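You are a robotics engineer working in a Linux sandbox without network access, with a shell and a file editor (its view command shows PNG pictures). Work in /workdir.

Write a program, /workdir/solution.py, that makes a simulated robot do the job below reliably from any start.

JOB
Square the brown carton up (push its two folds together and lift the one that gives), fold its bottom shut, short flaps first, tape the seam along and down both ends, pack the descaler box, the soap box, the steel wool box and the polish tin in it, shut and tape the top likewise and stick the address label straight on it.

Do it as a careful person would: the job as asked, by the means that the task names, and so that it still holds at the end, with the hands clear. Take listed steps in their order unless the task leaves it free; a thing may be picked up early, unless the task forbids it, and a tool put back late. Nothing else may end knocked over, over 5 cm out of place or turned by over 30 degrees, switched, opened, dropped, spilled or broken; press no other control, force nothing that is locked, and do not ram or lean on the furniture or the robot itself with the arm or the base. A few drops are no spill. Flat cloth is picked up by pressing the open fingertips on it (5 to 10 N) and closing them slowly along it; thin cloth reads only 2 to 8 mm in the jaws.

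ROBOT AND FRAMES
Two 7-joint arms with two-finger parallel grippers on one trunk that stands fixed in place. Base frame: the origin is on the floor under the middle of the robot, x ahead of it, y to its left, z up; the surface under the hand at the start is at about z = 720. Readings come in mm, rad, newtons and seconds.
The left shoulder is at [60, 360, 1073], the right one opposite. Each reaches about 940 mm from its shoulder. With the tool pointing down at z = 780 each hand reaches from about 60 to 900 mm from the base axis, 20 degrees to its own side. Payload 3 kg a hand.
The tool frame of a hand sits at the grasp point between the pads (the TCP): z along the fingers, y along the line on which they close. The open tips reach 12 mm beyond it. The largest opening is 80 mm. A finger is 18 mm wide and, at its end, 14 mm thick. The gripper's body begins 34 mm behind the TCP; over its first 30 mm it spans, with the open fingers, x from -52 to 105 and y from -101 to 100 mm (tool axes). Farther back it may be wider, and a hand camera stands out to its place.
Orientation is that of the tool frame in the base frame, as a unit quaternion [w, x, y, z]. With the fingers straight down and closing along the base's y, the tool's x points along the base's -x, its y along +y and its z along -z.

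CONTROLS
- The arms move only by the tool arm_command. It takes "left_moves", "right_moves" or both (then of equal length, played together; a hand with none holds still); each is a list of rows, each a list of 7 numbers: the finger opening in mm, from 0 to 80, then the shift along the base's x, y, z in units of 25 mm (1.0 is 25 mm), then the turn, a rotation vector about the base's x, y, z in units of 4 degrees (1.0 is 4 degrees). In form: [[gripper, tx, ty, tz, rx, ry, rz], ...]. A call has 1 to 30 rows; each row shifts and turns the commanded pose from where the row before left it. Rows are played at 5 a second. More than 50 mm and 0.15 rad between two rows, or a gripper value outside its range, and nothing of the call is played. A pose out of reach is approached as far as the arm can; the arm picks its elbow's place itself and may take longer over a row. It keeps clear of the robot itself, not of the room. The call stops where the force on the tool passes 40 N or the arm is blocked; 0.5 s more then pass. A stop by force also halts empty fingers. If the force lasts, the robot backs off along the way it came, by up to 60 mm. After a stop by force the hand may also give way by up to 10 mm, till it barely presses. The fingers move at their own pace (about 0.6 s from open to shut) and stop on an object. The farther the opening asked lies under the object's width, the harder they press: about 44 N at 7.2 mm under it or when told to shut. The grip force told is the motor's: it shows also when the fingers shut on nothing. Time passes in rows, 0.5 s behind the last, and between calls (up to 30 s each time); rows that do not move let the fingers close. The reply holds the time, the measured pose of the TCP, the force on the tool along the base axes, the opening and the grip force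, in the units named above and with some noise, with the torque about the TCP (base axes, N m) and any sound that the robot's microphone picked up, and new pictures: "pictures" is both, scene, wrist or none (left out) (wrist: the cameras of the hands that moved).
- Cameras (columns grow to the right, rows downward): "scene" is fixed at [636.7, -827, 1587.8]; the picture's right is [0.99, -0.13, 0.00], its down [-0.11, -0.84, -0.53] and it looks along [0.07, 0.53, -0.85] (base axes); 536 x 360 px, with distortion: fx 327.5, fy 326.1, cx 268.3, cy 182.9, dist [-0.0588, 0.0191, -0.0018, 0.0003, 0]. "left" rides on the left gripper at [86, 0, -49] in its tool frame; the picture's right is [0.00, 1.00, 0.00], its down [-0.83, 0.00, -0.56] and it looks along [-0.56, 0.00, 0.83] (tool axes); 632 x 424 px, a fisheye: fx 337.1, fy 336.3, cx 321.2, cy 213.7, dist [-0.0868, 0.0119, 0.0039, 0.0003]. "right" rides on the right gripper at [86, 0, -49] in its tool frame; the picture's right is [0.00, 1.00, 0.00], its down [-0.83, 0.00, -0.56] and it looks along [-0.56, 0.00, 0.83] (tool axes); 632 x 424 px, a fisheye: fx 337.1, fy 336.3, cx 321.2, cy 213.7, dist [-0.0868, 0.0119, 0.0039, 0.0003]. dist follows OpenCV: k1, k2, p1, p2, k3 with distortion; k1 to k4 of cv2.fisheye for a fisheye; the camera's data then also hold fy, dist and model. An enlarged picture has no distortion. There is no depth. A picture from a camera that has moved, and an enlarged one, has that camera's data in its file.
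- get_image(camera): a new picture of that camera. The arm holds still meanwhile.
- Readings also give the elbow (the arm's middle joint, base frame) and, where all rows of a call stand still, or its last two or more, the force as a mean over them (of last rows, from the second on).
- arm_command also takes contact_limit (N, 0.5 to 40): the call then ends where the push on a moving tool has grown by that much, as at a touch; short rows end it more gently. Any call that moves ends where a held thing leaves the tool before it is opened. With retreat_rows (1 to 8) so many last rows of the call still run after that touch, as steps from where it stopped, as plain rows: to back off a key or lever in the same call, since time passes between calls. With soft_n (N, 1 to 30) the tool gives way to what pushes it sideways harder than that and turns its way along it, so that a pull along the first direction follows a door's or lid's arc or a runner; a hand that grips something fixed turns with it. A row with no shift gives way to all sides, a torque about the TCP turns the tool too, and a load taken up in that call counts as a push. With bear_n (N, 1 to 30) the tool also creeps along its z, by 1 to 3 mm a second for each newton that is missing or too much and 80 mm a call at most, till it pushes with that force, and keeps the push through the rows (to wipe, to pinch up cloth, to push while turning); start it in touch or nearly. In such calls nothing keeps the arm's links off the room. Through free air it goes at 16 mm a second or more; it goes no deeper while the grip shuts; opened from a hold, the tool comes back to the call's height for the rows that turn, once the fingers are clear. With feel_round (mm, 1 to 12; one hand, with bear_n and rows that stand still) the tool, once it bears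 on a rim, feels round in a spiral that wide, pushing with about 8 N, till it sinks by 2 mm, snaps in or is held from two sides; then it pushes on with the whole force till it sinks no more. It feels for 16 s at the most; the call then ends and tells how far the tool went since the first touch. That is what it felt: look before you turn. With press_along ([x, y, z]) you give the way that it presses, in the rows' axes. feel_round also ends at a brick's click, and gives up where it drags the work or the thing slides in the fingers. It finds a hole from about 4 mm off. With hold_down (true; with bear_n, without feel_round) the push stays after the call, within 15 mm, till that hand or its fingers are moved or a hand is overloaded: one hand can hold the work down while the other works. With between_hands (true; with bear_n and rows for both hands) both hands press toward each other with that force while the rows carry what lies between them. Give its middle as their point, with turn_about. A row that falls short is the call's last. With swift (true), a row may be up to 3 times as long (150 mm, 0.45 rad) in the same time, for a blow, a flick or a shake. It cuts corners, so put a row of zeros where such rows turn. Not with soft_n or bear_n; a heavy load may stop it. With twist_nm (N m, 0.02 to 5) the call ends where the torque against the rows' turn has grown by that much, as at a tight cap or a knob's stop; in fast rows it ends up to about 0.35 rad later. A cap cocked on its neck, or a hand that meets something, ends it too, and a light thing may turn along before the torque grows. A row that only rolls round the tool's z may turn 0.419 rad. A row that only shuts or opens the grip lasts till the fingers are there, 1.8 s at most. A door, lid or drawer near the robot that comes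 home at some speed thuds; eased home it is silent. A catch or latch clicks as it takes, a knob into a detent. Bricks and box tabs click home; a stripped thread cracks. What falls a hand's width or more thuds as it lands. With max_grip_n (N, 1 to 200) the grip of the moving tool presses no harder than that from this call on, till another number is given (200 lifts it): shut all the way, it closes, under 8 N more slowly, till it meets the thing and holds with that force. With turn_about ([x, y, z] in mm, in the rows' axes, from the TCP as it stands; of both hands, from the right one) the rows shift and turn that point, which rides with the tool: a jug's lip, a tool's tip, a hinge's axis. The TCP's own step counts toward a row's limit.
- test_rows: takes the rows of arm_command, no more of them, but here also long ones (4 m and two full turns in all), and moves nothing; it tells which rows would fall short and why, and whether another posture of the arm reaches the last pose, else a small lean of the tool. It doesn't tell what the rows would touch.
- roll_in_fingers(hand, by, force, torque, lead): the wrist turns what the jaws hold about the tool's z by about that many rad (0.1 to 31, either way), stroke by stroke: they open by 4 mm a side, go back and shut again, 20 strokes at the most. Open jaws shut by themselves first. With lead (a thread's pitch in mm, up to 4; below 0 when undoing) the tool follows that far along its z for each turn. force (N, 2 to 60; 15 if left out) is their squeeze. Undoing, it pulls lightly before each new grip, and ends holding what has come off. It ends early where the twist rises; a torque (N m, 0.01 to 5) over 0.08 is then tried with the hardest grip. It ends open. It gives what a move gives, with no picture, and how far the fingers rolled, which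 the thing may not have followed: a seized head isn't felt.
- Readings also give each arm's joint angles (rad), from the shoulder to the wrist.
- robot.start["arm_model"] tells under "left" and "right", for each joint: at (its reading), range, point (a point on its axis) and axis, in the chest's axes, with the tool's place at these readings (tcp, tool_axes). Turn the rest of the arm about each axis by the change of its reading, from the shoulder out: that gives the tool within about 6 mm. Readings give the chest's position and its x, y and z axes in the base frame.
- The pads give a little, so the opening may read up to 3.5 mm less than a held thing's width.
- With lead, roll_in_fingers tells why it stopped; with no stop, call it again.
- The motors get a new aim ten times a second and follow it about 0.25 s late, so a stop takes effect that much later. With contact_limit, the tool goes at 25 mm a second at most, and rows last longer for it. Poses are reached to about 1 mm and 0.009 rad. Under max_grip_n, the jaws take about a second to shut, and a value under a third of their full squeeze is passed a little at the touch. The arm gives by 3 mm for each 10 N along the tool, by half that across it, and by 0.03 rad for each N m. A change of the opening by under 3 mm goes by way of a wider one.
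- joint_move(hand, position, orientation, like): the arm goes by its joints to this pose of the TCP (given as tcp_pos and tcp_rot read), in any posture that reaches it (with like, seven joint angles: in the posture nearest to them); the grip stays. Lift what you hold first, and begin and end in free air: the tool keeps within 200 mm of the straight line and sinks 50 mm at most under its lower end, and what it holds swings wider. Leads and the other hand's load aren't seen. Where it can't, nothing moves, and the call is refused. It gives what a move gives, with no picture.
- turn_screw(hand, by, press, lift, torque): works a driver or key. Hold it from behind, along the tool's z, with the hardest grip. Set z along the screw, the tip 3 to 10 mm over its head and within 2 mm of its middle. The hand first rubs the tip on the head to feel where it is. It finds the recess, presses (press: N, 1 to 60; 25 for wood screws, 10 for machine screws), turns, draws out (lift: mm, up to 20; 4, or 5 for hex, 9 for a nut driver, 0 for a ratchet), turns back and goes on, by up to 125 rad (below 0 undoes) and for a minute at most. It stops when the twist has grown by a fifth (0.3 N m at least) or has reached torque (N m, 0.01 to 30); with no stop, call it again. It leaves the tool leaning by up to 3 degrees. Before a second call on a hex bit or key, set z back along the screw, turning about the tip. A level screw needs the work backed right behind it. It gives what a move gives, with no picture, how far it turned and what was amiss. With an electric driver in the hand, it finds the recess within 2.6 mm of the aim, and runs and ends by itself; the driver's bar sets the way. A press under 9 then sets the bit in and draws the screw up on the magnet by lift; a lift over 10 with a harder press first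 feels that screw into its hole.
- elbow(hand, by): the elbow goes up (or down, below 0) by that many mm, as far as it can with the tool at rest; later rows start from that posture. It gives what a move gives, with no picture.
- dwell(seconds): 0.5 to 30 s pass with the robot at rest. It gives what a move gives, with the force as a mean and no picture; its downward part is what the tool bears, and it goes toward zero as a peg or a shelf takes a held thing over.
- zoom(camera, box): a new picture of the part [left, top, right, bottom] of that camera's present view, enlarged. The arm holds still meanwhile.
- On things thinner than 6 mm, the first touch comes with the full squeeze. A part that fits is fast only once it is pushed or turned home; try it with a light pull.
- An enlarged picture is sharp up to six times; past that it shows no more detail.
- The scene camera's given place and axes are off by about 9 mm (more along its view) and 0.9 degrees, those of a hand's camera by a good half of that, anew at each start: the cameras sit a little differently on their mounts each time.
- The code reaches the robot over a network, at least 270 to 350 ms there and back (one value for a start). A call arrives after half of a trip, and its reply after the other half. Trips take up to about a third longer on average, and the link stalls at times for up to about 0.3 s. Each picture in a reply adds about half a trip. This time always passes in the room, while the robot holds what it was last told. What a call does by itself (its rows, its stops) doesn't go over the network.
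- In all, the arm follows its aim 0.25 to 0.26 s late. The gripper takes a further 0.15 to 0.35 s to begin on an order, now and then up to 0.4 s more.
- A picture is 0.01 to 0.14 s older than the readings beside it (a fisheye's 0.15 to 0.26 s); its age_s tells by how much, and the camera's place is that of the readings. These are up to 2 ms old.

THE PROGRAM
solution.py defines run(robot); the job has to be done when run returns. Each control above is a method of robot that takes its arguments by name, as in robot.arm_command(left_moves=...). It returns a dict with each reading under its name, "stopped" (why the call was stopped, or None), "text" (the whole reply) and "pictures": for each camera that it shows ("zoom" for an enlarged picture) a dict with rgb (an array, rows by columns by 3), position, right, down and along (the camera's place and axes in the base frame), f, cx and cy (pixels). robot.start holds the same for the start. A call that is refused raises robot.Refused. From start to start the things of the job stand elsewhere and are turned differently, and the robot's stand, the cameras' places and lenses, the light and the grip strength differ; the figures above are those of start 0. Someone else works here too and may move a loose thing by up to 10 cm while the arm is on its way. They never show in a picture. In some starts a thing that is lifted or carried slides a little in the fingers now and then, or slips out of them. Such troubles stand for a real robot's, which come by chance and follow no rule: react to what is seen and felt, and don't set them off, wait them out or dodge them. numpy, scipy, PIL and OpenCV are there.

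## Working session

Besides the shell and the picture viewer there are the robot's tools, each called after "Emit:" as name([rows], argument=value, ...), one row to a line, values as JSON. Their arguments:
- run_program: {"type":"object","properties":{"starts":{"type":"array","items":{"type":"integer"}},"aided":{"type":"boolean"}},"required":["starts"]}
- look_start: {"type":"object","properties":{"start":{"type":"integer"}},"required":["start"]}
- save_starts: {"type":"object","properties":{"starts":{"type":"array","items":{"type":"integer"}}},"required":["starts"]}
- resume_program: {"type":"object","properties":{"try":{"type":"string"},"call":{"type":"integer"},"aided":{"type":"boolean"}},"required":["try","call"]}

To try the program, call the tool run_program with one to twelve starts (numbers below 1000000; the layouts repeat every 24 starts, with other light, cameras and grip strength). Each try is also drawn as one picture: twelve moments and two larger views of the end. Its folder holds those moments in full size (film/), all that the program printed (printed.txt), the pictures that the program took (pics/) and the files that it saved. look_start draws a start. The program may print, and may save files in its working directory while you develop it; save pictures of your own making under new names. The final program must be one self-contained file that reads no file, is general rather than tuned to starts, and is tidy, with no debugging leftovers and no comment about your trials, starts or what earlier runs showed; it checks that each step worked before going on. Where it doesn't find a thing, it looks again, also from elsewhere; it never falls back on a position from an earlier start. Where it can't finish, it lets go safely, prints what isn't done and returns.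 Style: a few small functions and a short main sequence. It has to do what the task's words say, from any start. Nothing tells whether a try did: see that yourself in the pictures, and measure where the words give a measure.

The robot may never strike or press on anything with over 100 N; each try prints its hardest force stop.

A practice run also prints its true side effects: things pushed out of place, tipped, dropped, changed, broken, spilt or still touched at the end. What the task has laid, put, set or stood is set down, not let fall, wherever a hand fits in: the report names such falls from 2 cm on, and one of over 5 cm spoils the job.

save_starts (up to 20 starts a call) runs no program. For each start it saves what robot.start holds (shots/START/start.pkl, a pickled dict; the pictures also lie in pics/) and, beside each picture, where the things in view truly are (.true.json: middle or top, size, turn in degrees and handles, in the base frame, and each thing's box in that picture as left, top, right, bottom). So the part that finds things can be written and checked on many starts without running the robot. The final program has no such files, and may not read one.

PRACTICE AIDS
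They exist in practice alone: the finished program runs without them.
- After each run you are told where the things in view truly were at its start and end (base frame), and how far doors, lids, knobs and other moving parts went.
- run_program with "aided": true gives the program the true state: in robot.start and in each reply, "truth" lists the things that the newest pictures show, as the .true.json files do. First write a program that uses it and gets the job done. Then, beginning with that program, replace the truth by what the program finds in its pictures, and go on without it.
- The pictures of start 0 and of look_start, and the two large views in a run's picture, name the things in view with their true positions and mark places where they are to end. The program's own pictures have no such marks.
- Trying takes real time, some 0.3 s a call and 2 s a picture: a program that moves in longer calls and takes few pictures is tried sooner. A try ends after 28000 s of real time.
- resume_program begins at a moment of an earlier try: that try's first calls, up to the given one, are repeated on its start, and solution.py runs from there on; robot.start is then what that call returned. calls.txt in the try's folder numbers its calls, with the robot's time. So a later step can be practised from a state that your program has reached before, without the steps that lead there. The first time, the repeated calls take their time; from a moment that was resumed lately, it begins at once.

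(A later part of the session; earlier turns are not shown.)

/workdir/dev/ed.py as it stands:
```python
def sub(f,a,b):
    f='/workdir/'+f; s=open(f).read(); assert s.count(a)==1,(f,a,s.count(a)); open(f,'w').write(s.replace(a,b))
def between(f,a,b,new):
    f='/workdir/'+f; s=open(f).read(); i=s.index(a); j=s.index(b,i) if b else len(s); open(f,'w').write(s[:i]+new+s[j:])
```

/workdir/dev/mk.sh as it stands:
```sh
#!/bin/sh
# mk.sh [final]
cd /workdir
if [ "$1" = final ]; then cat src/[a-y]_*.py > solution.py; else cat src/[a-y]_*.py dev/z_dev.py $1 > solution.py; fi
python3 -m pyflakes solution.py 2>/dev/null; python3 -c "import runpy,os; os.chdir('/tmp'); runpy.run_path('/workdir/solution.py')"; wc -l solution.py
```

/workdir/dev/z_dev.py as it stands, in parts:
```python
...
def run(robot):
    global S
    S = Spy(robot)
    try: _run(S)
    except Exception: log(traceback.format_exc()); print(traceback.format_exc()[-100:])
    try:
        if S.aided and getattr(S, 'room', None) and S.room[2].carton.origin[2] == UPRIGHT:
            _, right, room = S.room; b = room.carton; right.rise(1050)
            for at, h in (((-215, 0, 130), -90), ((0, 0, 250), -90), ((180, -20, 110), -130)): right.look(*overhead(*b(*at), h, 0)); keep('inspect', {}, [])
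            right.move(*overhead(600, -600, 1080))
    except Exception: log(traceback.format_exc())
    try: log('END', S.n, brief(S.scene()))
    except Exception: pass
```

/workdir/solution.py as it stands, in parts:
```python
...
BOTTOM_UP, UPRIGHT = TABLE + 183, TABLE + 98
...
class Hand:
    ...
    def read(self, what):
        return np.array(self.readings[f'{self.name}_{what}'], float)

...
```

```bash
cd /workdir; python3 - <<'E'
exec(open('dev/ed.py').read())
sub('dev/z_dev.py',"if S.aided and getattr(S, 'room', None) and S.room[2].carton.origin[2] == UPRIGHT:","if getattr(S, 'room', None) and S.room[2].carton.origin[2] == UPRIGHT and S.room[0].aim[0][1] > 200:")
sub('dev/z_dev.py',"((-215, 0, 130), -90)","((-235, 0, 115), -90)")
E
for r in runs/089_*; do echo -n "$(basename $r) J$(grep -c joint_move $r/calls.txt) "; awk '/joint_move/{printf "%s ",$1}END{print ""}' $r/calls.txt; done; for r in 086_start194 086_start204; do echo -n "$r: "; grep " J " runs/$r/log.txt | awk '{printf "%s ",$3}' | sed 's/:[0-9]*//g; s/[a-z_]*\///g'; echo; done
sh dev/mk.sh
```

```text
089_start217 J12 45 58 111 173 178 186 321 385 389 399 408 409 
089_start219 J11 59 72 116 178 183 191 334 398 402 412 421 
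089_start221 J12 52 65 108 171 176 184 325 389 393 403 412 413 
089_start223 J12 52 65 110 174 179 187 329 393 397 407 416 417 
089_start226 J15 49 77 90 134 196 201 209 223 253 374 438 442 452 461 462 
089_start227 J12 47 60 106 170 175 183 305 371 375 385 394 395 
089_start230 J12 53 66 110 172 177 185 300 364 368 378 387 388 
089_start232 J12 60 73 118 180 185 193 336 400 404 414 423 424 
089_start234 J13 52 65 109 171 176 184 198 324 388 392 402 411 412 
089_start235 J12 45 58 104 166 171 179 324 388 392 402 411 412 
089_start236 J12 52 65 110 172 177 185 314 378 382 392 401 402 
089_start237 J12 46 59 112 175 180 188 340 406 410 420 429 430 
086_start194: roll_square stand_up left_beside pinch_leg turn_over turn_over left_beside stick_label peel_label left_beside lay_label lay_label 
086_start204: roll_square stand_up left_beside pinch_leg turn_over turn_over back_off left_beside stick_label peel_label left_beside lay_label lay_label 
1633 solution.py
```

Emit:
run_program(starts=[240,242,243,244,246,248,249,251,252,253,255,257])

```text
start 240: the program ran to its end; ended at 1063 s after 430 calls; force stops 0; side effects: none; picture: runs/090_start240/film.png
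truly, at the start (base frame, mm): brown carton middle [672.0, -384.0, 722.0], turned -93.0 degrees; descaler box middle [629.0, -163.0, 751.0], turned 173.0 degrees; brown carton inside top [627.0, -382.0, 808.0], turned -93.0 degrees; soap box middle [738.0, -177.0, 742.0], turned 173.0 degrees; steel wool box middle [641.0, -71.0, 747.0], turned 173.0 degrees; polish tin middle [750.0, -85.0, 741.0], turned 83.0 degrees; address label middle [875.0, -74.0, 795.0], turned -79.0 degrees; brown carton back bottom flap middle [570.0, -549.0, 732.0], turned to 0.0 degrees (shut 90.0, open 0.0); brown carton front bottom flap middle [578.0, -380.0, 722.0], turned to 0.0 degrees (shut 90.0, open 0.0); grey board middle [689.0, -125.0, 723.0], turned 83.0 degrees; brown carton right bottom flap middle [572.0, -585.0, 725.0], turned to -0.0 degrees (shut 90.0, open 0.0); brown carton left bottom flap middle [584.0, -345.0, 729.0], turned to 0.0 degrees (shut 90.0, open 0.0); brown carton back wall middle [664.0, -554.0, 732.0], turned to 178.0 degrees (shut 90.0, open 0.0); orange t-shirt middle [678.0, 215.0, 751.0]; brown carton right wall middle [662.0, -589.0, 725.0], turned to 2.0 degrees (shut 90.0, open 0.0); brown carton left wall middle [673.0, -349.0, 729.0], turned to 2.0 degrees (shut 90.0, open 0.0)
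truly, at the end (base frame, mm): brown carton middle [628.0, -253.0, 772.0], turned 1.0 degrees; descaler box middle [637.0, -310.0, 780.0], turned -89.0 degrees; brown carton inside top [629.0, -340.0, 728.0], turned 1.0 degrees; soap box middle [635.0, -303.0, 739.0], turned -89.0 degrees; steel wool box middle [722.0, -307.0, 748.0], turned -88.0 degrees; polish tin middle [632.0, -386.0, 739.0], turned -7.0 degrees; address label middle [601.0, -297.0, 825.0], turned -89.0 degrees; brown carton back top flap middle [636.0, -383.0, 823.0], turned to 89.8 degrees (shut 90.0, open 0.0); brown carton back wall middle [636.0, -426.0, 772.0], turned to 92.1 degrees (shut 90.0, open 0.0); brown carton left top flap middle [553.0, -339.0, 817.0], turned to 93.5 degrees (shut 90.0, open 0.0); brown carton right top flap middle [711.0, -340.0, 819.0], turned to 89.9 degrees (shut 90.0, open 0.0); orange t-shirt middle [678.0, 215.0, 751.0]; blue tape gun middle [727.0, -759.0, 749.0], turned -6.0 degrees; brown carton front top flap middle [629.0, -296.0, 823.0], turned to 90.2 degrees (shut 90.0, open 0.0); brown carton left wall middle [510.0, -341.0, 772.0], turned to 87.9 degrees (shut 90.0, open 0.0); brown carton back bottom flap middle [636.0, -383.0, 722.0], turned to 90.0 degrees (shut 90.0, open 0.0)
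truly, parts that move: brown carton back bottom flap turns from 90 (shut) to 0 (open) degrees: 0 at the start, -3 to 90.3 on the way, 90 at the end; brown carton front bottom flap turns from 90 (shut) to 0 (open) degrees: 0 at the start, 0 to 90.4 on the way, 90 at the end; brown carton right bottom flap turns from 90 (shut) to 0 (open) degrees: -0 at the start, -0.5 to 156.3 on the way, 89.7 at the end; brown carton left bottom flap turns from 90 (shut) to 0 (open) degrees: 0 at the start, 0 to 157.7 on the way, 89.7 at the end; brown carton back wall turns from 90 (shut) to 0 (open) degrees: 178 at the start, 46.9 to 178 on the way, 92.1 at the end; brown carton right wall turns from 90 (shut) to 0 (open) degrees: 2 at the start, 2 to 133.1 on the way, 87.9 at the end; brown carton left wall turns from 90 (shut) to 0 (open) degrees: 2 at the start, 2 to 133.1 on the way, 87.9 at the end; brown carton left top flap turns from 90 (shut) to 0 (open) degrees: 0 at the start, 0 to 155.7 on the way, 93.5 at the end

start 242: the program ran to its end; ended at 1043 s after 414 calls; force stops 0; side effects: none; picture: runs/090_start242/film.png
truly, at the start (base frame, mm): brown carton middle [691.0, -282.0, 722.0], turned -92.0 degrees; descaler box middle [725.0, 60.0, 751.0], turned 4.0 degrees; brown carton inside top [647.0, -280.0, 808.0], turned -92.0 degrees; soap box middle [616.0, 52.0, 742.0], turned 4.0 degrees; steel wool box middle [732.0, -32.0, 747.0], turned 4.0 degrees; polish tin middle [622.0, -40.0, 741.0], turned -86.0 degrees; address label middle [860.0, 22.0, 795.0], turned -71.0 degrees; brown carton front bottom flap middle [598.0, -278.0, 722.0], turned to 0.0 degrees (shut 90.0, open 0.0); brown carton back bottom flap middle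 [591.0, -448.0, 732.0], turned to 0.0 degrees (shut 90.0, open 0.0); brown carton left bottom flap middle [603.0, -243.0, 729.0], turned to 0.0 degrees (shut 90.0, open 0.0); brown carton right bottom flap middle [593.0, -483.0, 725.0], turned to -0.0 degrees (shut 90.0, open 0.0); grey board middle [674.0, 11.0, 723.0], turned -86.0 degrees; brown carton back wall middle [685.0, -452.0, 732.0], turned to 178.0 degrees (shut 90.0, open 0.0); brown carton left wall middle [693.0, -247.0, 729.0], turned to 2.0 degrees (shut 90.0, open 0.0); orange t-shirt middle [678.0, 315.0, 751.0]; brown carton left top flap middle [783.0, -251.0, 729.0], turned to 0.0 degrees (shut 90.0, open 0.0)
truly, at the end (base frame, mm): brown carton middle [637.0, -229.0, 772.0], turned -4.0 degrees; descaler box middle [646.0, -288.0, 782.0], turned 86.0 degrees; soap box middle [642.0, -281.0, 741.0], turned 86.0 degrees; steel wool box middle [727.0, -293.0, 748.0], turned 88.0 degrees; polish tin middle [631.0, -360.0, 739.0], turned -180.0 degrees; address label middle [606.0, -270.0, 825.0], turned -94.0 degrees; brown carton back top flap middle [634.0, -359.0, 823.0], turned to 89.7 degrees (shut 90.0, open 0.0); brown carton back wall middle [631.0, -402.0, 772.0], turned to 92.2 degrees (shut 90.0, open 0.0); blue tape gun middle [736.0, -636.0, 749.0], turned -7.0 degrees; orange t-shirt middle [678.0, 315.0, 751.0]; brown carton left top flap middle [556.0, -308.0, 817.0], turned to 92.4 degrees (shut 90.0, open 0.0); brown carton right top flap middle [712.0, -322.0, 819.0], turned to 89.7 degrees (shut 90.0, open 0.0); brown carton front top flap middle [634.0, -272.0, 823.0], turned to 89.9 degrees (shut 90.0, open 0.0); brown carton back bottom flap middle [634.0, -359.0,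 722.0], turned to 90.0 degrees (shut 90.0, open 0.0); brown carton left wall middle [512.0, -307.0, 772.0], turned to 87.8 degrees (shut 90.0, open 0.0); brown carton right wall middle [756.0, -324.0, 772.0], turned to 87.8 degrees (shut 90.0, open 0.0)
truly, parts that move: brown carton front bottom flap turns from 90 (shut) to 0 (open) degrees: 0 at the start, 0 to 90.4 on the way, 90 at the end; brown carton back bottom flap turns from 90 (shut) to 0 (open) degrees: 0 at the start, -3 to 90 on the way, 90 at the end; brown carton left bottom flap turns from 90 (shut) to 0 (open) degrees: 0 at the start, 0 to 154.8 on the way, 89.7 at the end; brown carton right bottom flap turns from 90 (shut) to 0 (open) degrees: -0 at the start, -0.1 to 154.8 on the way, 89.7 at the end; brown carton back wall turns from 90 (shut) to 0 (open) degrees: 178 at the start, 47.5 to 178 on the way, 92.2 at the end; brown carton left wall turns from 90 (shut) to 0 (open) degrees: 2 at the start, 2 to 132.5 on the way, 87.8 at the end; brown carton left top flap turns from 90 (shut) to 0 (open) degrees: 0 at the start, 0 to 156.9 on the way, 92.4 at the end; brown carton back top flap turns from 90 (shut) to 0 (open) degrees: 0 at the start, -7.4 to 90.3 on the way, 89.7 at the end

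start 243: the program ran to its end; ended at 1095 s after 440 calls; force stops 0; side effects: none; picture: runs/090_start243/film.png
truly, at the start (base frame, mm): brown carton middle [711.0, -297.0, 722.0], turned -75.0 degrees; descaler box middle [702.0, 74.0, 751.0], turned 78.0 degrees; brown carton inside top [668.0, -309.0, 808.0], turned -75.0 degrees; soap box middle [678.0, -33.0, 742.0], turned 78.0 degrees; steel wool box middle [792.0, 54.0, 747.0], turned 78.0 degrees; polish tin middle [768.0, -53.0, 741.0], turned -12.0 degrees; address label middle [907.0, 71.0, 795.0], turned -84.0 degrees; brown carton left bottom flap middle [615.0, -288.0, 729.0], turned to 0.0 degrees (shut 90.0, open 0.0); brown carton front bottom flap middle [620.0, -322.0, 722.0], turned to 0.0 degrees (shut 90.0, open 0.0); brown carton left wall middle [701.0, -264.0, 729.0], turned to 2.0 degrees (shut 90.0, open 0.0); brown carton back bottom flap middle [666.0, -486.0, 732.0], turned to 0.0 degrees (shut 90.0, open 0.0); orange t-shirt middle [678.0, 315.0, 751.0]; brown carton left top flap middle [788.0, -240.0, 729.0], turned to 0.0 degrees (shut 90.0, open 0.0)
truly, at the end (base frame, mm): brown carton middle [629.0, -231.0, 772.0], turned -1.0 degrees; descaler box middle [632.0, -288.0, 780.0], turned 88.0 degrees; soap box middle [633.0, -280.0, 739.0], turned 88.0 degrees; steel wool box middle [720.0, -291.0, 748.0], turned 91.0 degrees; address label middle [601.0, -274.0, 825.0], turned -91.0 degrees; brown carton back top flap middle [632.0, -362.0, 823.0], turned to 89.7 degrees (shut 90.0, open 0.0); brown carton back wall middle [631.0, -405.0, 772.0], turned to 92.0 degrees (shut 90.0, open 0.0); blue tape gun middle [715.0, -689.0, 749.0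], turned 16.0 degrees; orange t-shirt middle [678.0, 315.0, 751.0]; brown carton left top flap middle [551.0, -315.0, 817.0], turned to 93.2 degrees (shut 90.0, open 0.0); brown carton right top flap middle [708.0, -321.0, 819.0], turned to 89.7 degrees (shut 90.0, open 0.0); brown carton front top flap middle [628.0, -274.0, 823.0], turned to 89.8 degrees (shut 90.0, open 0.0); brown carton left wall middle [508.0, -315.0, 772.0], turned to 88.0 degrees (shut 90.0, open 0.0)
truly, parts that move: brown carton left bottom flap turns from 90 (shut) to 0 (open) degrees: 0 at the start, -0.1 to 157.7 on the way, 89.7 at the end; brown carton front bottom flap turns from 90 (shut) to 0 (open) degrees: 0 at the start, 0 to 90.4 on the way, 90 at the end; brown carton left wall turns from 90 (shut) to 0 (open) degrees: 2 at the start, 2 to 132.8 on the way, 88 at the end; brown carton back bottom flap turns from 90 (shut) to 0 (open) degrees: 0 at the start, -3 to 90 on the way, 90 at the end; brown carton left top flap turns from 90 (shut) to 0 (open) degrees: 0 at the start, 0 to 155.7 on the way, 93.2 at the end; brown carton back wall turns from 90 (shut) to 0 (open) degrees: 178 at the start, 47.2 to 178 on the way, 92 at the end; brown carton front top flap turns from 90 (shut) to 0 (open) degrees: 0 at the start, -3.7 to 90.4 on the way, 89.8 at the end; brown carton back top flap turns from 90 (shut) to 0 (open) degrees: 0 at the start, -7.2 to 90.3 on the way, 89.7 at the end

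start 244: the program ran to its end; ended at 1031 s after 414 calls; force stops 0; side effects: none; picture: runs/090_start244/film.png
truly, at the start (base frame, mm): brown carton middle [667.0, -359.0, 722.0], turned -89.0 degrees; descaler box middle [725.0, -41.0, 751.0], turned 4.0 degrees; brown carton inside top [622.0, -361.0, 808.0], turned -89.0 degrees; soap box middle [615.0, -49.0, 742.0], turned 4.0 degrees; steel wool box middle [732.0, -132.0, 747.0], turned 4.0 degrees; polish tin middle [622.0, -141.0, 741.0], turned -86.0 degrees; address label middle [874.0, -74.0, 795.0], turned -97.0 degrees; brown carton left bottom flap middle [576.0, -327.0, 729.0], turned to 0.0 degrees (shut 90.0, open 0.0); brown carton front bottom flap middle [573.0, -362.0, 722.0], turned to 0.0 degrees (shut 90.0, open 0.0); brown carton back bottom flap middle [577.0, -532.0, 732.0], turned to 0.0 degrees (shut 90.0, open 0.0); brown carton left wall middle [666.0, -324.0, 729.0], turned to 2.0 degrees (shut 90.0, open 0.0); brown carton back wall middle [671.0, -529.0, 732.0], turned to 178.0 degrees (shut 90.0, open 0.0)
truly, at the end (base frame, mm): brown carton middle [628.0, -228.0, 772.0], turned 1.0 degrees; descaler box middle [632.0, -281.0, 780.0], turned 91.0 degrees; brown carton inside top [629.0, -315.0, 728.0], turned 1.0 degrees; soap box middle [636.0, -280.0, 739.0], turned 89.0 degrees; steel wool box middle [722.0, -280.0, 748.0], turned 91.0 degrees; polish tin middle [628.0, -361.0, 739.0], turned -175.0 degrees; address label middle [601.0, -271.0, 825.0], turned -89.0 degrees; brown carton back top flap middle [635.0, -359.0, 823.0], turned to 89.8 degrees (shut 90.0, open 0.0); brown carton back wall middle [636.0, -402.0, 772.0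], turned to 92.1 degrees (shut 90.0, open 0.0); orange t-shirt middle [678.0, 215.0, 751.0]; brown carton left top flap middle [553.0, -315.0, 817.0], turned to 93.0 degrees (shut 90.0, open 0.0); brown carton right top flap middle [711.0, -316.0, 819.0], turned to 89.9 degrees (shut 90.0, open 0.0); blue tape gun middle [722.0, -788.0, 749.0], turned 22.0 degrees; brown carton front top flap middle [628.0, -272.0, 823.0], turned to 90.2 degrees (shut 90.0, open 0.0); brown carton left wall middle [510.0, -317.0, 772.0], turned to 87.9 degrees (shut 90.0, open 0.0); brown carton back bottom flap middle [635.0, -359.0, 722.0], turned to 90.0 degrees (shut 90.0, open 0.0)
truly, parts that move: brown carton left bottom flap turns from 90 (shut) to 0 (open) degrees: 0 at the start, 0 to 157.5 on the way, 89.7 at the end; brown carton front bottom flap turns from 90 (shut) to 0 (open) degrees: 0 at the start, 0 to 90.4 on the way, 90 at the end; brown carton back bottom flap turns from 90 (shut) to 0 (open) degrees: 0 at the start, -3 to 90.3 on the way, 90 at the end; brown carton left wall turns from 90 (shut) to 0 (open) degrees: 2 at the start, 2 to 133.3 on the way, 87.9 at the end; brown carton back wall turns from 90 (shut) to 0 (open) degrees: 178 at the start, 46.7 to 178 on the way, 92.1 at the end; brown carton left top flap turns from 90 (shut) to 0 (open) degrees: 0 at the start, 0 to 157.1 on the way, 93 at the end; brown carton front top flap turns from 90 (shut) to 0 (open) degrees: 0 at the start, -2.7 to 90.4 on the way, 90.2 at the end; brown carton back top flap turns from 90 (shut) to 0 (open) degrees: 0 at the start, -7.7 to 90.3 on the way, 89.8 at the end

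start 246: the program ran to its end; ended at 1062 s after 429 calls; force stops 0; side effects: none; picture: runs/090_start246/film.png
truly, at the start (base frame, mm): brown carton middle [747.0, -272.0, 722.0], turned -97.0 degrees; descaler box middle [701.0, -45.0, 751.0], turned -98.0 degrees; brown carton inside top [702.0, -267.0, 808.0], turned -97.0 degrees; soap box middle [717.0, 64.0, 742.0], turned -98.0 degrees; steel wool box middle [610.0, -31.0, 747.0], turned -98.0 degrees; polish tin middle [626.0, 78.0, 741.0], turned 172.0 degrees; address label middle [852.0, 66.0, 795.0], turned -94.0 degrees; brown carton front bottom flap middle [654.0, -261.0, 722.0], turned to 0.0 degrees (shut 90.0, open 0.0); brown carton left bottom flap middle [662.0, -227.0, 729.0], turned to 0.0 degrees (shut 90.0, open 0.0); grey board middle [664.0, 16.0, 723.0], turned 172.0 degrees; orange t-shirt middle [678.0, 315.0, 751.0]; brown carton back bottom flap middle [634.0, -430.0, 732.0], turned to 0.0 degrees (shut 90.0, open 0.0); brown carton right bottom flap middle [633.0, -466.0, 725.0], turned to -0.0 degrees (shut 90.0, open 0.0); brown carton left wall middle [751.0, -238.0, 729.0], turned to 2.0 degrees (shut 90.0, open 0.0); brown carton back wall middle [727.0, -441.0, 732.0], turned to 178.0 degrees (shut 90.0, open 0.0); wash basket middle [800.0, 305.0, 762.0], turned -90.0 degrees
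truly, at the end (base frame, mm): brown carton middle [634.0, -229.0, 772.0], turned -3.0 degrees; descaler box middle [639.0, -287.0, 780.0], turned -93.0 degrees; soap box middle [639.0, -280.0, 739.0], turned -93.0 degrees; steel wool box middle [725.0, -286.0, 748.0], turned -90.0 degrees; polish tin middle [632.0, -359.0, 739.0], turned 19.0 degrees; address label middle [602.0, -273.0, 825.0], turned -93.0 degrees; brown carton back top flap middle [634.0, -360.0, 823.0], turned to 89.8 degrees (shut 90.0, open 0.0); brown carton back wall middle [632.0, -403.0, 772.0], turned to 92.1 degrees (shut 90.0, open 0.0); blue tape gun middle [716.0, -678.0, 749.0], turned 20.0 degrees; orange t-shirt middle [678.0, 315.0, 751.0]; brown carton left top flap middle [555.0, -311.0, 816.0], turned to 93.9 degrees (shut 90.0, open 0.0); brown carton right top flap middle [712.0, -321.0, 819.0], turned to 89.9 degrees (shut 90.0, open 0.0); brown carton front top flap middle [632.0, -273.0, 823.0], turned to 90.2 degrees (shut 90.0, open 0.0); brown carton left wall middle [512.0, -311.0, 772.0], turned to 87.9 degrees (shut 90.0, open 0.0); brown carton back bottom flap middle [634.0, -360.0, 722.0], turned to 90.0 degrees (shut 90.0, open 0.0); brown carton right wall middle [755.0, -322.0, 772.0], turned to 87.9 degrees (shut 90.0, open 0.0)
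truly, parts that move: brown carton front bottom flap turns from 90 (shut) to 0 (open) degrees: 0 at the start, 0 to 90.4 on the way, 90 at the end; brown carton left bottom flap turns from 90 (shut) to 0 (open) degrees: 0 at the start, 0 to 157 on the way, 89.7 at the end; brown carton back bottom flap turns from 90 (shut) to 0 (open) degrees: 0 at the start, -3.1 to 90.3 on the way, 90 at the end; brown carton right bottom flap turns from 90 (shut) to 0 (open) degrees: -0 at the start, -0 to 157.6 on the way, 89.7 at the end; brown carton left wall turns from 90 (shut) to 0 (open) degrees: 2 at the start, 2 to 133.6 on the way, 87.9 at the end; brown carton back wall turns from 90 (shut) to 0 (open) degrees: 178 at the start, 46.4 to 178 on the way, 92.1 at the end; brown carton right wall turns from 90 (shut) to 0 (open) degrees: 2 at the start, 2 to 133.6 on the way, 87.9 at the end; brown carton back top flap turns from 90 (shut) to 0 (open) degrees: 0 at the start, -3.7 to 90.3 on the way, 89.8 at the end

start 248: the program ran to its end; ended at 1125 s after 448 calls; force stops 0; side effects: none; picture: runs/090_start248/film.png
truly, at the start (base frame, mm): brown carton middle [684.0, -276.0, 722.0], turned -67.0 degrees; descaler box middle [734.0, 75.0, 751.0], turned -5.0 degrees; brown carton inside top [643.0, -294.0, 808.0], turned -67.0 degrees; soap box middle [625.0, 84.0, 742.0], turned -5.0 degrees; steel wool box middle [727.0, -17.0, 747.0], turned -5.0 degrees; polish tin middle [617.0, -8.0, 741.0], turned -95.0 degrees; address label middle [864.0, 68.0, 795.0], turned -89.0 degrees; brown carton left bottom flap middle [587.0, -279.0, 729.0], turned to 0.0 degrees (shut 90.0, open 0.0); brown carton front bottom flap middle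 [597.0, -313.0, 722.0], turned to 0.0 degrees (shut 90.0, open 0.0); brown carton back bottom flap middle [664.0, -469.0, 732.0], turned to 0.0 degrees (shut 90.0, open 0.0); brown carton left wall middle [670.0, -244.0, 729.0], turned to 2.0 degrees (shut 90.0, open 0.0); brown carton back wall middle [750.0, -432.0, 732.0], turned to 178.0 degrees (shut 90.0, open 0.0); brown carton left top flap middle [753.0, -208.0, 729.0], turned to 0.0 degrees (shut 90.0, open 0.0); brown carton front top flap middle [770.0, -239.0, 722.0], turned to 0.0 degrees (shut 90.0, open 0.0); orange t-shirt middle [678.0, 315.0, 751.0]
truly, at the end (base frame, mm): brown carton middle [633.0, -227.0, 772.0], turned 1.0 degrees; descaler box middle [640.0, -283.0, 780.0], turned 90.0 degrees; soap box middle [637.0, -278.0, 739.0], turned 91.0 degrees; steel wool box middle [713.0, -343.0, 752.0], turned 116.0 degrees; polish tin middle [637.0, -360.0, 739.0], turned 174.0 degrees; address label middle [608.0, -269.0, 825.0], turned -89.0 degrees; brown carton back top flap middle [641.0, -357.0, 823.0], turned to 89.8 degrees (shut 90.0, open 0.0); blue tape gun middle [717.0, -677.0, 749.0], turned 27.0 degrees; brown carton back wall middle [642.0, -400.0, 772.0], turned to 92.2 degrees (shut 90.0, open 0.0); orange t-shirt middle [678.0, 315.0, 751.0]; brown carton left top flap middle [559.0, -314.0, 817.0], turned to 92.3 degrees (shut 90.0, open 0.0); brown carton right top flap middle [716.0, -314.0, 819.0], turned to 89.9 degrees (shut 90.0, open 0.0); brown carton front top flap middle [634.0, -270.0, 823.0], turned to 90.1 degrees (shut 90.0, open 0.0); brown carton left wall middle [516.0, -316.0, 772.0], turned to 87.8 degrees (shut 90.0, open 0.0); brown carton back bottom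 flap middle [641.0, -357.0, 722.0], turned to 90.0 degrees (shut 90.0, open 0.0)
truly, parts that move: brown carton left bottom flap turns from 90 (shut) to 0 (open) degrees: 0 at the start, 0 to 157.8 on the way, 89.7 at the end; brown carton front bottom flap turns from 90 (shut) to 0 (open) degrees: 0 at the start, 0 to 90.4 on the way, 90 at the end; brown carton back bottom flap turns from 90 (shut) to 0 (open) degrees: 0 at the start, -3.1 to 90 on the way, 90 at the end; brown carton left wall turns from 90 (shut) to 0 (open) degrees: 2 at the start, 2 to 132.9 on the way, 87.8 at the end; brown carton back wall turns from 90 (shut) to 0 (open) degrees: 178 at the start, 47.1 to 178 on the way, 92.2 at the end; brown carton left top flap turns from 90 (shut) to 0 (open) degrees: 0 at the start, 0 to 157.1 on the way, 92.3 at the end; brown carton front top flap turns from 90 (shut) to 0 (open) degrees: 0 at the start, -1.4 to 90.3 on the way, 90.1 at the end; brown carton back top flap turns from 90 (shut) to 0 (open) degrees: 0 at the start, -6.8 to 90.3 on the way, 89.8 at the end

start 249: the program ran to its end; ended at 1096 s after 435 calls; force stops 0; side effects: none; picture: runs/090_start249/film.png
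truly, at the start (base frame, mm): brown carton middle [755.0, -222.0, 722.0], turned -84.0 degrees; descaler box middle [737.0, 139.0, 751.0], turned -5.0 degrees; brown carton inside top [710.0, -227.0, 808.0], turned -84.0 degrees; soap box middle [627.0, 148.0, 742.0], turned -5.0 degrees; steel wool box middle [729.0, 48.0, 747.0], turned -5.0 degrees; polish tin middle [620.0, 56.0, 741.0], turned -95.0 degrees; address label middle [857.0, 102.0, 795.0], turned -89.0 degrees; grey board middle [678.0, 99.0, 723.0], turned -95.0 degrees; orange t-shirt middle [678.0, 365.0, 751.0]; brown carton back bottom flap middle [680.0, -401.0, 732.0], turned to 0.0 degrees (shut 90.0, open 0.0); brown carton front bottom flap middle [661.0, -232.0, 722.0], turned to 0.0 degrees (shut 90.0, open 0.0); brown carton left bottom flap middle [661.0, -197.0, 729.0], turned to 0.0 degrees (shut 90.0, open 0.0); label feeder middle [883.0, 102.0, 757.0], turned -89.0 degrees; wash basket middle [800.0, 355.0, 762.0], turned -90.0 degrees; brown carton back wall middle [773.0, -391.0, 732.0], turned to 178.0 degrees (shut 90.0, open 0.0)
truly, at the end (base frame, mm): brown carton middle [636.0, -231.0, 772.0], turned -1.0 degrees; descaler box middle [642.0, -288.0, 780.0], turned 89.0 degrees; address label middle [609.0, -274.0, 825.0], turned -91.0 degrees; brown carton back top flap middle [640.0, -362.0, 823.0], turned to 89.8 degrees (shut 90.0, open 0.0); blue tape gun middle [725.0, -589.0, 749.0], turned 13.0 degrees; brown carton back wall middle [639.0, -405.0, 772.0], turned to 92.0 degrees (shut 90.0, open 0.0); brown carton left top flap middle [559.0, -315.0, 817.0], turned to 92.7 degrees (shut 90.0, open 0.0); orange t-shirt middle [678.0, 365.0, 751.0]; brown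 carton right top flap middle [716.0, -321.0, 819.0], turned to 89.9 degrees (shut 90.0, open 0.0); brown carton front top flap middle [636.0, -274.0, 823.0], turned to 90.1 degrees (shut 90.0, open 0.0); brown carton left wall middle [516.0, -316.0, 772.0], turned to 88.0 degrees (shut 90.0, open 0.0); grey board middle [678.0, 99.0, 723.0], turned -95.0 degrees; brown carton right wall middle [760.0, -320.0, 772.0], turned to 88.0 degrees (shut 90.0, open 0.0)
truly, parts that move: brown carton back bottom flap turns from 90 (shut) to 0 (open) degrees: 0 at the start, -3.1 to 90.3 on the way, 90 at the end; brown carton front bottom flap turns from 90 (shut) to 0 (open) degrees: 0 at the start, 0 to 90.4 on the way, 90 at the end; brown carton left bottom flap turns from 90 (shut) to 0 (open) degrees: 0 at the start, 0 to 153.9 on the way, 89.7 at the end; brown carton back wall turns from 90 (shut) to 0 (open) degrees: 178 at the start, 47 to 178 on the way, 92 at the end; brown carton left wall turns from 90 (shut) to 0 (open) degrees: 2 at the start, 2 to 133 on the way, 88 at the end; brown carton back top flap turns from 90 (shut) to 0 (open) degrees: 0 at the start, -6.7 to 90.3 on the way, 89.8 at the end; brown carton front top flap turns from 90 (shut) to 0 (open) degrees: 0 at the start, -1.7 to 90.4 on the way, 90.1 at the end; brown carton left top flap turns from 90 (shut) to 0 (open) degrees: 0 at the start, 0 to 165.9 on the way, 92.7 at the end

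start 251: the program ran to its end; ended at 1056 s after 420 calls; force stops 0; side effects: none; picture: runs/090_start251/film.png
truly, at the start (base frame, mm): brown carton middle [716.0, -372.0, 722.0], turned -108.0 degrees; descaler box middle [741.0, -46.0, 751.0], turned 12.0 degrees; brown carton inside top [674.0, -358.0, 808.0], turned -108.0 degrees; soap box middle [633.0, -69.0, 742.0], turned 12.0 degrees; steel wool box middle [760.0, -137.0, 747.0], turned 12.0 degrees; polish tin middle [652.0, -159.0, 741.0], turned -78.0 degrees; address label middle [893.0, -43.0, 795.0], turned -113.0 degrees; grey board middle [696.0, -102.0, 723.0], turned -78.0 degrees; orange t-shirt middle [678.0, 215.0, 751.0]; brown carton back bottom flap middle [574.0, -504.0, 732.0], turned to 0.0 degrees (shut 90.0, open 0.0); brown carton front bottom flap middle [627.0, -343.0, 722.0], turned to 0.0 degrees (shut 90.0, open 0.0); brown carton left bottom flap middle [641.0, -310.0, 729.0], turned to 0.0 degrees (shut 90.0, open 0.0); brown carton right bottom flap middle [567.0, -539.0, 725.0], turned to -0.0 degrees (shut 90.0, open 0.0); brown carton back wall middle [663.0, -533.0, 732.0], turned to 178.0 degrees (shut 90.0, open 0.0); wash basket middle [800.0, 205.0, 762.0], turned -90.0 degrees
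truly, at the end (base frame, mm): brown carton middle [634.0, -233.0, 772.0], turned 0.0 degrees; descaler box middle [643.0, -287.0, 780.0], turned 90.0 degrees; brown carton inside top [634.0, -320.0, 728.0], turned 0.0 degrees; soap box middle [640.0, -284.0, 739.0], turned 90.0 degrees; steel wool box middle [727.0, -284.0, 748.0], turned 93.0 degrees; polish tin middle [634.0, -366.0, 739.0], turned -109.0 degrees; address label middle [605.0, -277.0, 825.0], turned -91.0 degrees; brown carton back top flap middle [640.0, -363.0, 823.0], turned to 89.8 degrees (shut 90.0, open 0.0); brown carton back wall middle [639.0, -406.0, 772.0], turned to 92.2 degrees (shut 90.0, open 0.0); blue tape gun middle [709.0, -744.0, 749.0], turned -1.0 degrees; orange t-shirt middle [678.0, 215.0, 751.0]; brown carton left top flap middle [558.0, -317.0, 816.0], turned to 94.1 degrees (shut 90.0, open 0.0); brown carton right top flap middle [716.0, -322.0, 819.0], turned to 89.9 degrees (shut 90.0, open 0.0); brown carton front top flap middle [634.0, -276.0, 823.0], turned to 90.2 degrees (shut 90.0, open 0.0); brown carton left wall middle [515.0, -319.0, 772.0], turned to 87.8 degrees (shut 90.0, open 0.0); brown carton back bottom flap middle [640.0, -363.0, 722.0], turned to 90.0 degrees (shut 90.0, open 0.0)
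truly, parts that move: brown carton back bottom flap turns from 90 (shut) to 0 (open) degrees: 0 at the start, -3 to 90.4 on the way, 90 at the end; brown carton front bottom flap turns from 90 (shut) to 0 (open) degrees: 0 at the start, 0 to 90.4 on the way, 90 at the end; brown carton left bottom flap turns from 90 (shut) to 0 (open) degrees: 0 at the start, 0 to 155.7 on the way, 89.7 at the end; brown carton right bottom flap turns from 90 (shut) to 0 (open) degrees: -0 at the start, -0.2 to 155 on the way, 89.7 at the end; brown carton back wall turns from 90 (shut) to 0 (open) degrees: 178 at the start, 46.7 to 178 on the way, 92.2 at the end; brown carton left wall turns from 90 (shut) to 0 (open) degrees: 2 at the start, 2 to 133.3 on the way, 87.8 at the end; brown carton left top flap turns from 90 (shut) to 0 (open) degrees: 0 at the start, 0 to 155.9 on the way, 94.1 at the end; brown carton front top flap turns from 90 (shut) to 0 (open) degrees: 0 at the start, -0.3 to 90.4 on the way, 90.2 at the end

start 252: the program ran to its end; ended at 1039 s after 415 calls; force stops 0; side effects: none; picture: runs/090_start252/film.png
truly, at the start (base frame, mm): brown carton middle [709.0, -298.0, 722.0], turned -89.0 degrees; descaler box middle [634.0, -58.0, 751.0], turned -170.0 degrees; brown carton inside top [665.0, -299.0, 808.0], turned -89.0 degrees; soap box middle [743.0, -40.0, 742.0], turned -170.0 degrees; steel wool box middle [619.0, 32.0, 747.0], turned -170.0 degrees; polish tin middle [727.0, 51.0, 741.0], turned 100.0 degrees; address label middle [872.0, 68.0, 795.0], turned -108.0 degrees; grey board middle [681.0, -5.0, 723.0], turned 100.0 degrees; orange t-shirt middle [678.0, 315.0, 751.0]; brown carton left bottom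 flap middle [619.0, -265.0, 729.0], turned to 0.0 degrees (shut 90.0, open 0.0); brown carton front bottom flap middle [615.0, -300.0, 722.0], turned to 0.0 degrees (shut 90.0, open 0.0); brown carton back bottom flap middle [618.0, -470.0, 732.0], turned to 0.0 degrees (shut 90.0, open 0.0); brown carton left wall middle [709.0, -263.0, 729.0], turned to 2.0 degrees (shut 90.0, open 0.0); brown carton right bottom flap middle [623.0, -505.0, 725.0], turned to -0.0 degrees (shut 90.0, open 0.0); brown carton back wall middle [712.0, -468.0, 732.0], turned to 178.0 degrees (shut 90.0, open 0.0); brown carton right wall middle [712.0, -504.0, 725.0], turned to 2.0 degrees (shut 90.0, open 0.0)
truly, at the end (base frame, mm): brown carton middle [637.0, -228.0, 772.0], turned 1.0 degrees; descaler box middle [642.0, -283.0, 780.0], turned -89.0 degrees; soap box middle [644.0, -275.0, 739.0], turned -89.0 degrees; steel wool box middle [730.0, -280.0, 748.0], turned -88.0 degrees; polish tin middle [643.0, -363.0, 739.0], turned 11.0 degrees; address label middle [611.0, -273.0, 825.0], turned -90.0 degrees; brown carton back top flap middle [645.0, -358.0, 823.0], turned to 89.8 degrees (shut 90.0, open 0.0); brown carton back wall middle [646.0, -401.0, 772.0], turned to 92.2 degrees (shut 90.0, open 0.0); blue tape gun middle [718.0, -688.0, 749.0], turned -9.0 degrees; orange t-shirt middle [678.0, 315.0, 751.0]; brown carton left top flap middle [563.0, -314.0, 816.0], turned to 94.1 degrees (shut 90.0, open 0.0); brown carton right top flap middle [720.0, -315.0, 819.0], turned to 89.9 degrees (shut 90.0, open 0.0); brown carton front top flap middle [638.0, -271.0, 823.0], turned to 90.2 degrees (shut 90.0, open 0.0); brown carton left wall middle [520.0, -316.0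, 772.0], turned to 87.8 degrees (shut 90.0, open 0.0); brown carton back bottom flap middle [645.0, -358.0, 722.0], turned to 90.0 degrees (shut 90.0, open 0.0)
truly, parts that move: brown carton left bottom flap turns from 90 (shut) to 0 (open) degrees: 0 at the start, 0 to 155.4 on the way, 89.7 at the end; brown carton front bottom flap turns from 90 (shut) to 0 (open) degrees: 0 at the start, 0 to 90.4 on the way, 90 at the end; brown carton back bottom flap turns from 90 (shut) to 0 (open) degrees: 0 at the start, -3.1 to 90.4 on the way, 90 at the end; brown carton left wall turns from 90 (shut) to 0 (open) degrees: 2 at the start, 2 to 132.8 on the way, 87.8 at the end; brown carton right bottom flap turns from 90 (shut) to 0 (open) degrees: -0 at the start, -0 to 155.5 on the way, 89.7 at the end; brown carton back wall turns from 90 (shut) to 0 (open) degrees: 178 at the start, 47.2 to 178 on the way, 92.2 at the end; brown carton right wall turns from 90 (shut) to 0 (open) degrees: 2 at the start, 2 to 132.8 on the way, 87.8 at the end; brown carton left top flap turns from 90 (shut) to 0 (open) degrees: 0 at the start, 0 to 157.4 on the way, 94.1 at the end

start 253: the program ran to its end; ended at 1061 s after 437 calls; force stops 0; side effects: none; picture: runs/090_start253/film.png
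truly, at the start (base frame, mm): brown carton middle [701.0, -289.0, 722.0], turned -76.0 degrees; descaler box middle [739.0, 72.0, 751.0], turned -2.0 degrees; brown carton inside top [658.0, -300.0, 808.0], turned -76.0 degrees; soap box middle [629.0, 75.0, 742.0], turned -2.0 degrees; steel wool box middle [736.0, -20.0, 747.0], turned -2.0 degrees; polish tin middle [626.0, -17.0, 741.0], turned -92.0 degrees; address label middle [882.0, 62.0, 795.0], turned -100.0 degrees; brown carton left bottom flap middle [606.0, -277.0, 729.0], turned to 0.0 degrees (shut 90.0, open 0.0); brown carton front bottom flap middle [610.0, -312.0, 722.0], turned to 0.0 degrees (shut 90.0, open 0.0); brown carton back bottom flap middle [652.0, -476.0, 732.0], turned to 0.0 degrees (shut 90.0, open 0.0); brown carton left wall middle [693.0, -255.0, 729.0], turned to 2.0 degrees (shut 90.0, open 0.0); brown carton back wall middle [743.0, -454.0, 732.0], turned to 178.0 degrees (shut 90.0, open 0.0); brown carton left top flap middle [780.0, -233.0, 729.0], turned to 0.0 degrees (shut 90.0, open 0.0); brown carton front top flap middle [792.0, -266.0, 722.0], turned to 0.0 degrees (shut 90.0, open 0.0); brown carton back top flap middle [834.0, -431.0, 732.0], turned to 0.0 degrees (shut 90.0, open 0.0)
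truly, at the end (base frame, mm): brown carton middle [630.0, -231.0, 772.0], turned -6.0 degrees; descaler box middle [632.0, -288.0, 780.0], turned 83.0 degrees; soap box middle [633.0, -283.0, 739.0], turned 83.0 degrees; steel wool box middle [718.0, -298.0, 748.0], turned 84.0 degrees; polish tin middle [620.0, -362.0, 739.0], turned 173.0 degrees; address label middle [602.0, -279.0, 825.0], turned -101.0 degrees; brown carton back top flap middle [622.0, -362.0, 823.0], turned to 89.7 degrees (shut 90.0, open 0.0); blue tape gun middle [706.0, -693.0, 749.0], turned 15.0 degrees; brown carton back wall middle [617.0, -405.0, 772.0], turned to 92.1 degrees (shut 90.0, open 0.0); orange t-shirt middle [678.0, 315.0, 751.0]; brown carton right top flap middle [702.0, -328.0, 819.0], turned to 89.7 degrees (shut 90.0, open 0.0); brown carton left top flap middle [546.0, -308.0, 817.0], turned to 92.9 degrees (shut 90.0, open 0.0); brown carton front top flap middle [625.0, -274.0, 823.0], turned to 89.6 degrees (shut 90.0, open 0.0); brown carton back bottom flap middle [622.0, -362.0, 722.0], turned to 90.0 degrees (shut 90.0, open 0.0); brown carton right wall middle [745.0, -332.0, 772.0], turned to 87.9 degrees (shut 90.0, open 0.0); brown carton left wall middle [502.0, -304.0, 772.0], turned to 87.9 degrees (shut 90.0, open 0.0)
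truly, parts that move: brown carton left bottom flap turns from 90 (shut) to 0 (open) degrees: 0 at the start, 0 to 157.3 on the way, 89.7 at the end; brown carton front bottom flap turns from 90 (shut) to 0 (open) degrees: 0 at the start, 0 to 90.4 on the way, 90 at the end; brown carton back bottom flap turns from 90 (shut) to 0 (open) degrees: 0 at the start, -3 to 90 on the way, 90 at the end; brown carton left wall turns from 90 (shut) to 0 (open) degrees: 2 at the start, 2 to 133 on the way, 87.9 at the end; brown carton back wall turns from 90 (shut) to 0 (open) degrees: 178 at the start, 47 to 178 on the way, 92.1 at the end; brown carton left top flap turns from 90 (shut) to 0 (open) degrees: 0 at the start, 0 to 158.3 on the way, 92.9 at the end; brown carton front top flap turns from 90 (shut) to 0 (open) degrees: 0 at the start, -0.1 to 90.4 on the way, 89.6 at the end; brown carton back top flap turns from 90 (shut) to 0 (open) degrees: 0 at the start, -7.3 to 90.3 on the way, 89.7 at the end

start 255: the program ran to its end; ended at 1039 s after 412 calls; force stops 0; side effects: none; picture: runs/090_start255/film.png
truly, at the start (base frame, mm): brown carton middle [713.0, -278.0, 722.0], turned -100.0 degrees; descaler box middle [769.0, 17.0, 751.0], turned 2.0 degrees; brown carton inside top [670.0, -270.0, 808.0], turned -100.0 degrees; soap box middle [659.0, 13.0, 742.0], turned 2.0 degrees; steel wool box middle [772.0, -75.0, 747.0], turned 2.0 degrees; polish tin middle [662.0, -79.0, 741.0], turned -88.0 degrees; address label middle [889.0, 58.0, 795.0], turned -88.0 degrees; brown carton front bottom flap middle [621.0, -261.0, 722.0], turned to 0.0 degrees (shut 90.0, open 0.0); brown carton back bottom flap middle [591.0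, -428.0, 732.0], turned to 0.0 degrees (shut 90.0, open 0.0); brown carton left bottom flap middle [631.0, -227.0, 729.0], turned to 0.0 degrees (shut 90.0, open 0.0); brown carton back wall middle [683.0, -445.0, 732.0], turned to 178.0 degrees (shut 90.0, open 0.0); brown carton left wall middle [720.0, -243.0, 729.0], turned to 2.0 degrees (shut 90.0, open 0.0); brown carton left top flap middle [808.0, -259.0, 729.0], turned to 0.0 degrees (shut 90.0, open 0.0); brown carton front top flap middle [806.0, -295.0, 722.0], turned to 0.0 degrees (shut 90.0, open 0.0); brown carton back top flap middle [776.0, -462.0, 732.0], turned to 0.0 degrees (shut 90.0, open 0.0)
truly, at the end (base frame, mm): brown carton middle [636.0, -231.0, 772.0], turned -1.0 degrees; descaler box middle [642.0, -288.0, 780.0], turned 88.0 degrees; soap box middle [643.0, -285.0, 739.0], turned 89.0 degrees; steel wool box middle [726.0, -286.0, 748.0], turned 91.0 degrees; polish tin middle [636.0, -362.0, 739.0], turned -179.0 degrees; address label middle [602.0, -272.0, 825.0], turned -91.0 degrees; brown carton back top flap middle [639.0, -362.0, 823.0], turned to 89.8 degrees (shut 90.0, open 0.0); blue tape gun middle [707.0, -668.0, 749.0], turned 6.0 degrees; brown carton back wall middle [638.0, -405.0, 772.0], turned to 92.1 degrees (shut 90.0, open 0.0); orange t-shirt middle [678.0, 315.0, 751.0]; brown carton left top flap middle [558.0, -315.0, 817.0], turned to 93.1 degrees (shut 90.0, open 0.0); brown carton right top flap middle [715.0, -321.0, 819.0], turned to 89.9 degrees (shut 90.0, open 0.0); brown carton front top flap middle [635.0, -275.0, 823.0], turned to 90.2 degrees (shut 90.0, open 0.0); brown carton left wall middle [515.0, -316.0, 772.0], turned to 87.9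 degrees (shut 90.0, open 0.0); brown carton back bottom flap middle [639.0, -362.0, 722.0], turned to 90.0 degrees (shut 90.0, open 0.0)
truly, parts that move: brown carton front bottom flap turns from 90 (shut) to 0 (open) degrees: 0 at the start, 0 to 90.4 on the way, 90 at the end; brown carton back bottom flap turns from 90 (shut) to 0 (open) degrees: 0 at the start, -3.1 to 90.3 on the way, 90 at the end; brown carton left bottom flap turns from 90 (shut) to 0 (open) degrees: 0 at the start, 0 to 157.5 on the way, 89.9 at the end; brown carton back wall turns from 90 (shut) to 0 (open) degrees: 178 at the start, 47.3 to 178 on the way, 92.1 at the end; brown carton left wall turns from 90 (shut) to 0 (open) degrees: 2 at the start, 2 to 132.7 on the way, 87.9 at the end; brown carton left top flap turns from 90 (shut) to 0 (open) degrees: 0 at the start, 0 to 158.4 on the way, 93.1 at the end; brown carton front top flap turns from 90 (shut) to 0 (open) degrees: 0 at the start, -0.4 to 90.4 on the way, 90.2 at the end; brown carton back top flap turns from 90 (shut) to 0 (open) degrees: 0 at the start, -6 to 90.3 on the way, 89.8 at the end

start 257: the program ran to its end; ended at 1083 s after 439 calls; force stops 0; side effects: none; picture: runs/090_start257/film.png
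truly, at the start (base frame, mm): brown carton middle [762.0, -387.0, 722.0], turned -116.0 degrees; descaler box middle [772.0, -13.0, 751.0], turned -2.0 degrees; brown carton inside top [722.0, -368.0, 808.0], turned -116.0 degrees; soap box middle [662.0, -8.0, 742.0], turned -2.0 degrees; steel wool box middle [768.0, -105.0, 747.0], turned -2.0 degrees; polish tin middle [659.0, -100.0, 741.0], turned -92.0 degrees; address label middle [902.0, -50.0, 795.0], turned -100.0 degrees; brown carton back bottom flap middle [603.0, -499.0, 732.0], turned to 0.0 degrees (shut 90.0, open 0.0); brown carton right bottom flap middle [592.0, -532.0, 725.0], turned to -0.0 degrees (shut 90.0, open 0.0); brown carton front bottom flap middle [677.0, -346.0, 722.0], turned to 0.0 degrees (shut 90.0, open 0.0); brown carton left bottom flap middle [696.0, -316.0, 729.0], turned to 0.0 degrees (shut 90.0, open 0.0); brown carton back wall middle [688.0, -540.0, 732.0], turned to 178.0 degrees (shut 90.0, open 0.0); brown carton left wall middle [777.0, -355.0, 729.0], turned to 2.0 degrees (shut 90.0, open 0.0)
truly, at the end (base frame, mm): brown carton middle [626.0, -227.0, 772.0], turned 0.0 degrees; descaler box middle [632.0, -279.0, 780.0], turned 89.0 degrees; soap box middle [631.0, -276.0, 739.0], turned 90.0 degrees; steel wool box middle [716.0, -284.0, 748.0], turned 90.0 degrees; polish tin middle [628.0, -360.0, 739.0], turned 177.0 degrees; address label middle [598.0, -272.0, 825.0], turned -90.0 degrees; brown carton back top flap middle [632.0, -357.0, 823.0], turned to 89.9 degrees (shut 90.0, open 0.0); brown carton back wall middle [632.0, -400.0, 772.0], turned to 92.2 degrees (shut 90.0, open 0.0); orange t-shirt middle [678.0, 215.0, 751.0]; brown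 carton left top flap middle [551.0, -312.0, 817.0], turned to 93.0 degrees (shut 90.0, open 0.0); brown carton right top flap middle [708.0, -315.0, 819.0], turned to 89.9 degrees (shut 90.0, open 0.0); blue tape gun middle [740.0, -781.0, 749.0], turned 0.0 degrees; brown carton front top flap middle [626.0, -270.0, 823.0], turned to 90.2 degrees (shut 90.0, open 0.0); brown carton left wall middle [507.0, -314.0, 772.0], turned to 87.8 degrees (shut 90.0, open 0.0); brown carton back bottom flap middle [632.0, -357.0, 722.0], turned to 90.0 degrees (shut 90.0, open 0.0)
truly, parts that move: brown carton back bottom flap turns from 90 (shut) to 0 (open) degrees: 0 at the start, -3.1 to 90.3 on the way, 90 at the end; brown carton right bottom flap turns from 90 (shut) to 0 (open) degrees: -0 at the start, -0 to 156.7 on the way, 89.7 at the end; brown carton front bottom flap turns from 90 (shut) to 0 (open) degrees: 0 at the start, 0 to 90.4 on the way, 90 at the end; brown carton left bottom flap turns from 90 (shut) to 0 (open) degrees: 0 at the start, 0 to 156.2 on the way, 89.7 at the end; brown carton back wall turns from 90 (shut) to 0 (open) degrees: 178 at the start, 46.8 to 178 on the way, 92.2 at the end; brown carton left wall turns from 90 (shut) to 0 (open) degrees: 2 at the start, 2 to 133.2 on the way, 87.8 at the end; brown carton left top flap turns from 90 (shut) to 0 (open) degrees: 0 at the start, 0 to 155.4 on the way, 93 at the end; brown carton back top flap turns from 90 (shut) to 0 (open) degrees: 0 at the start, -3.8 to 90.3 on the way, 89.9 at the end
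```

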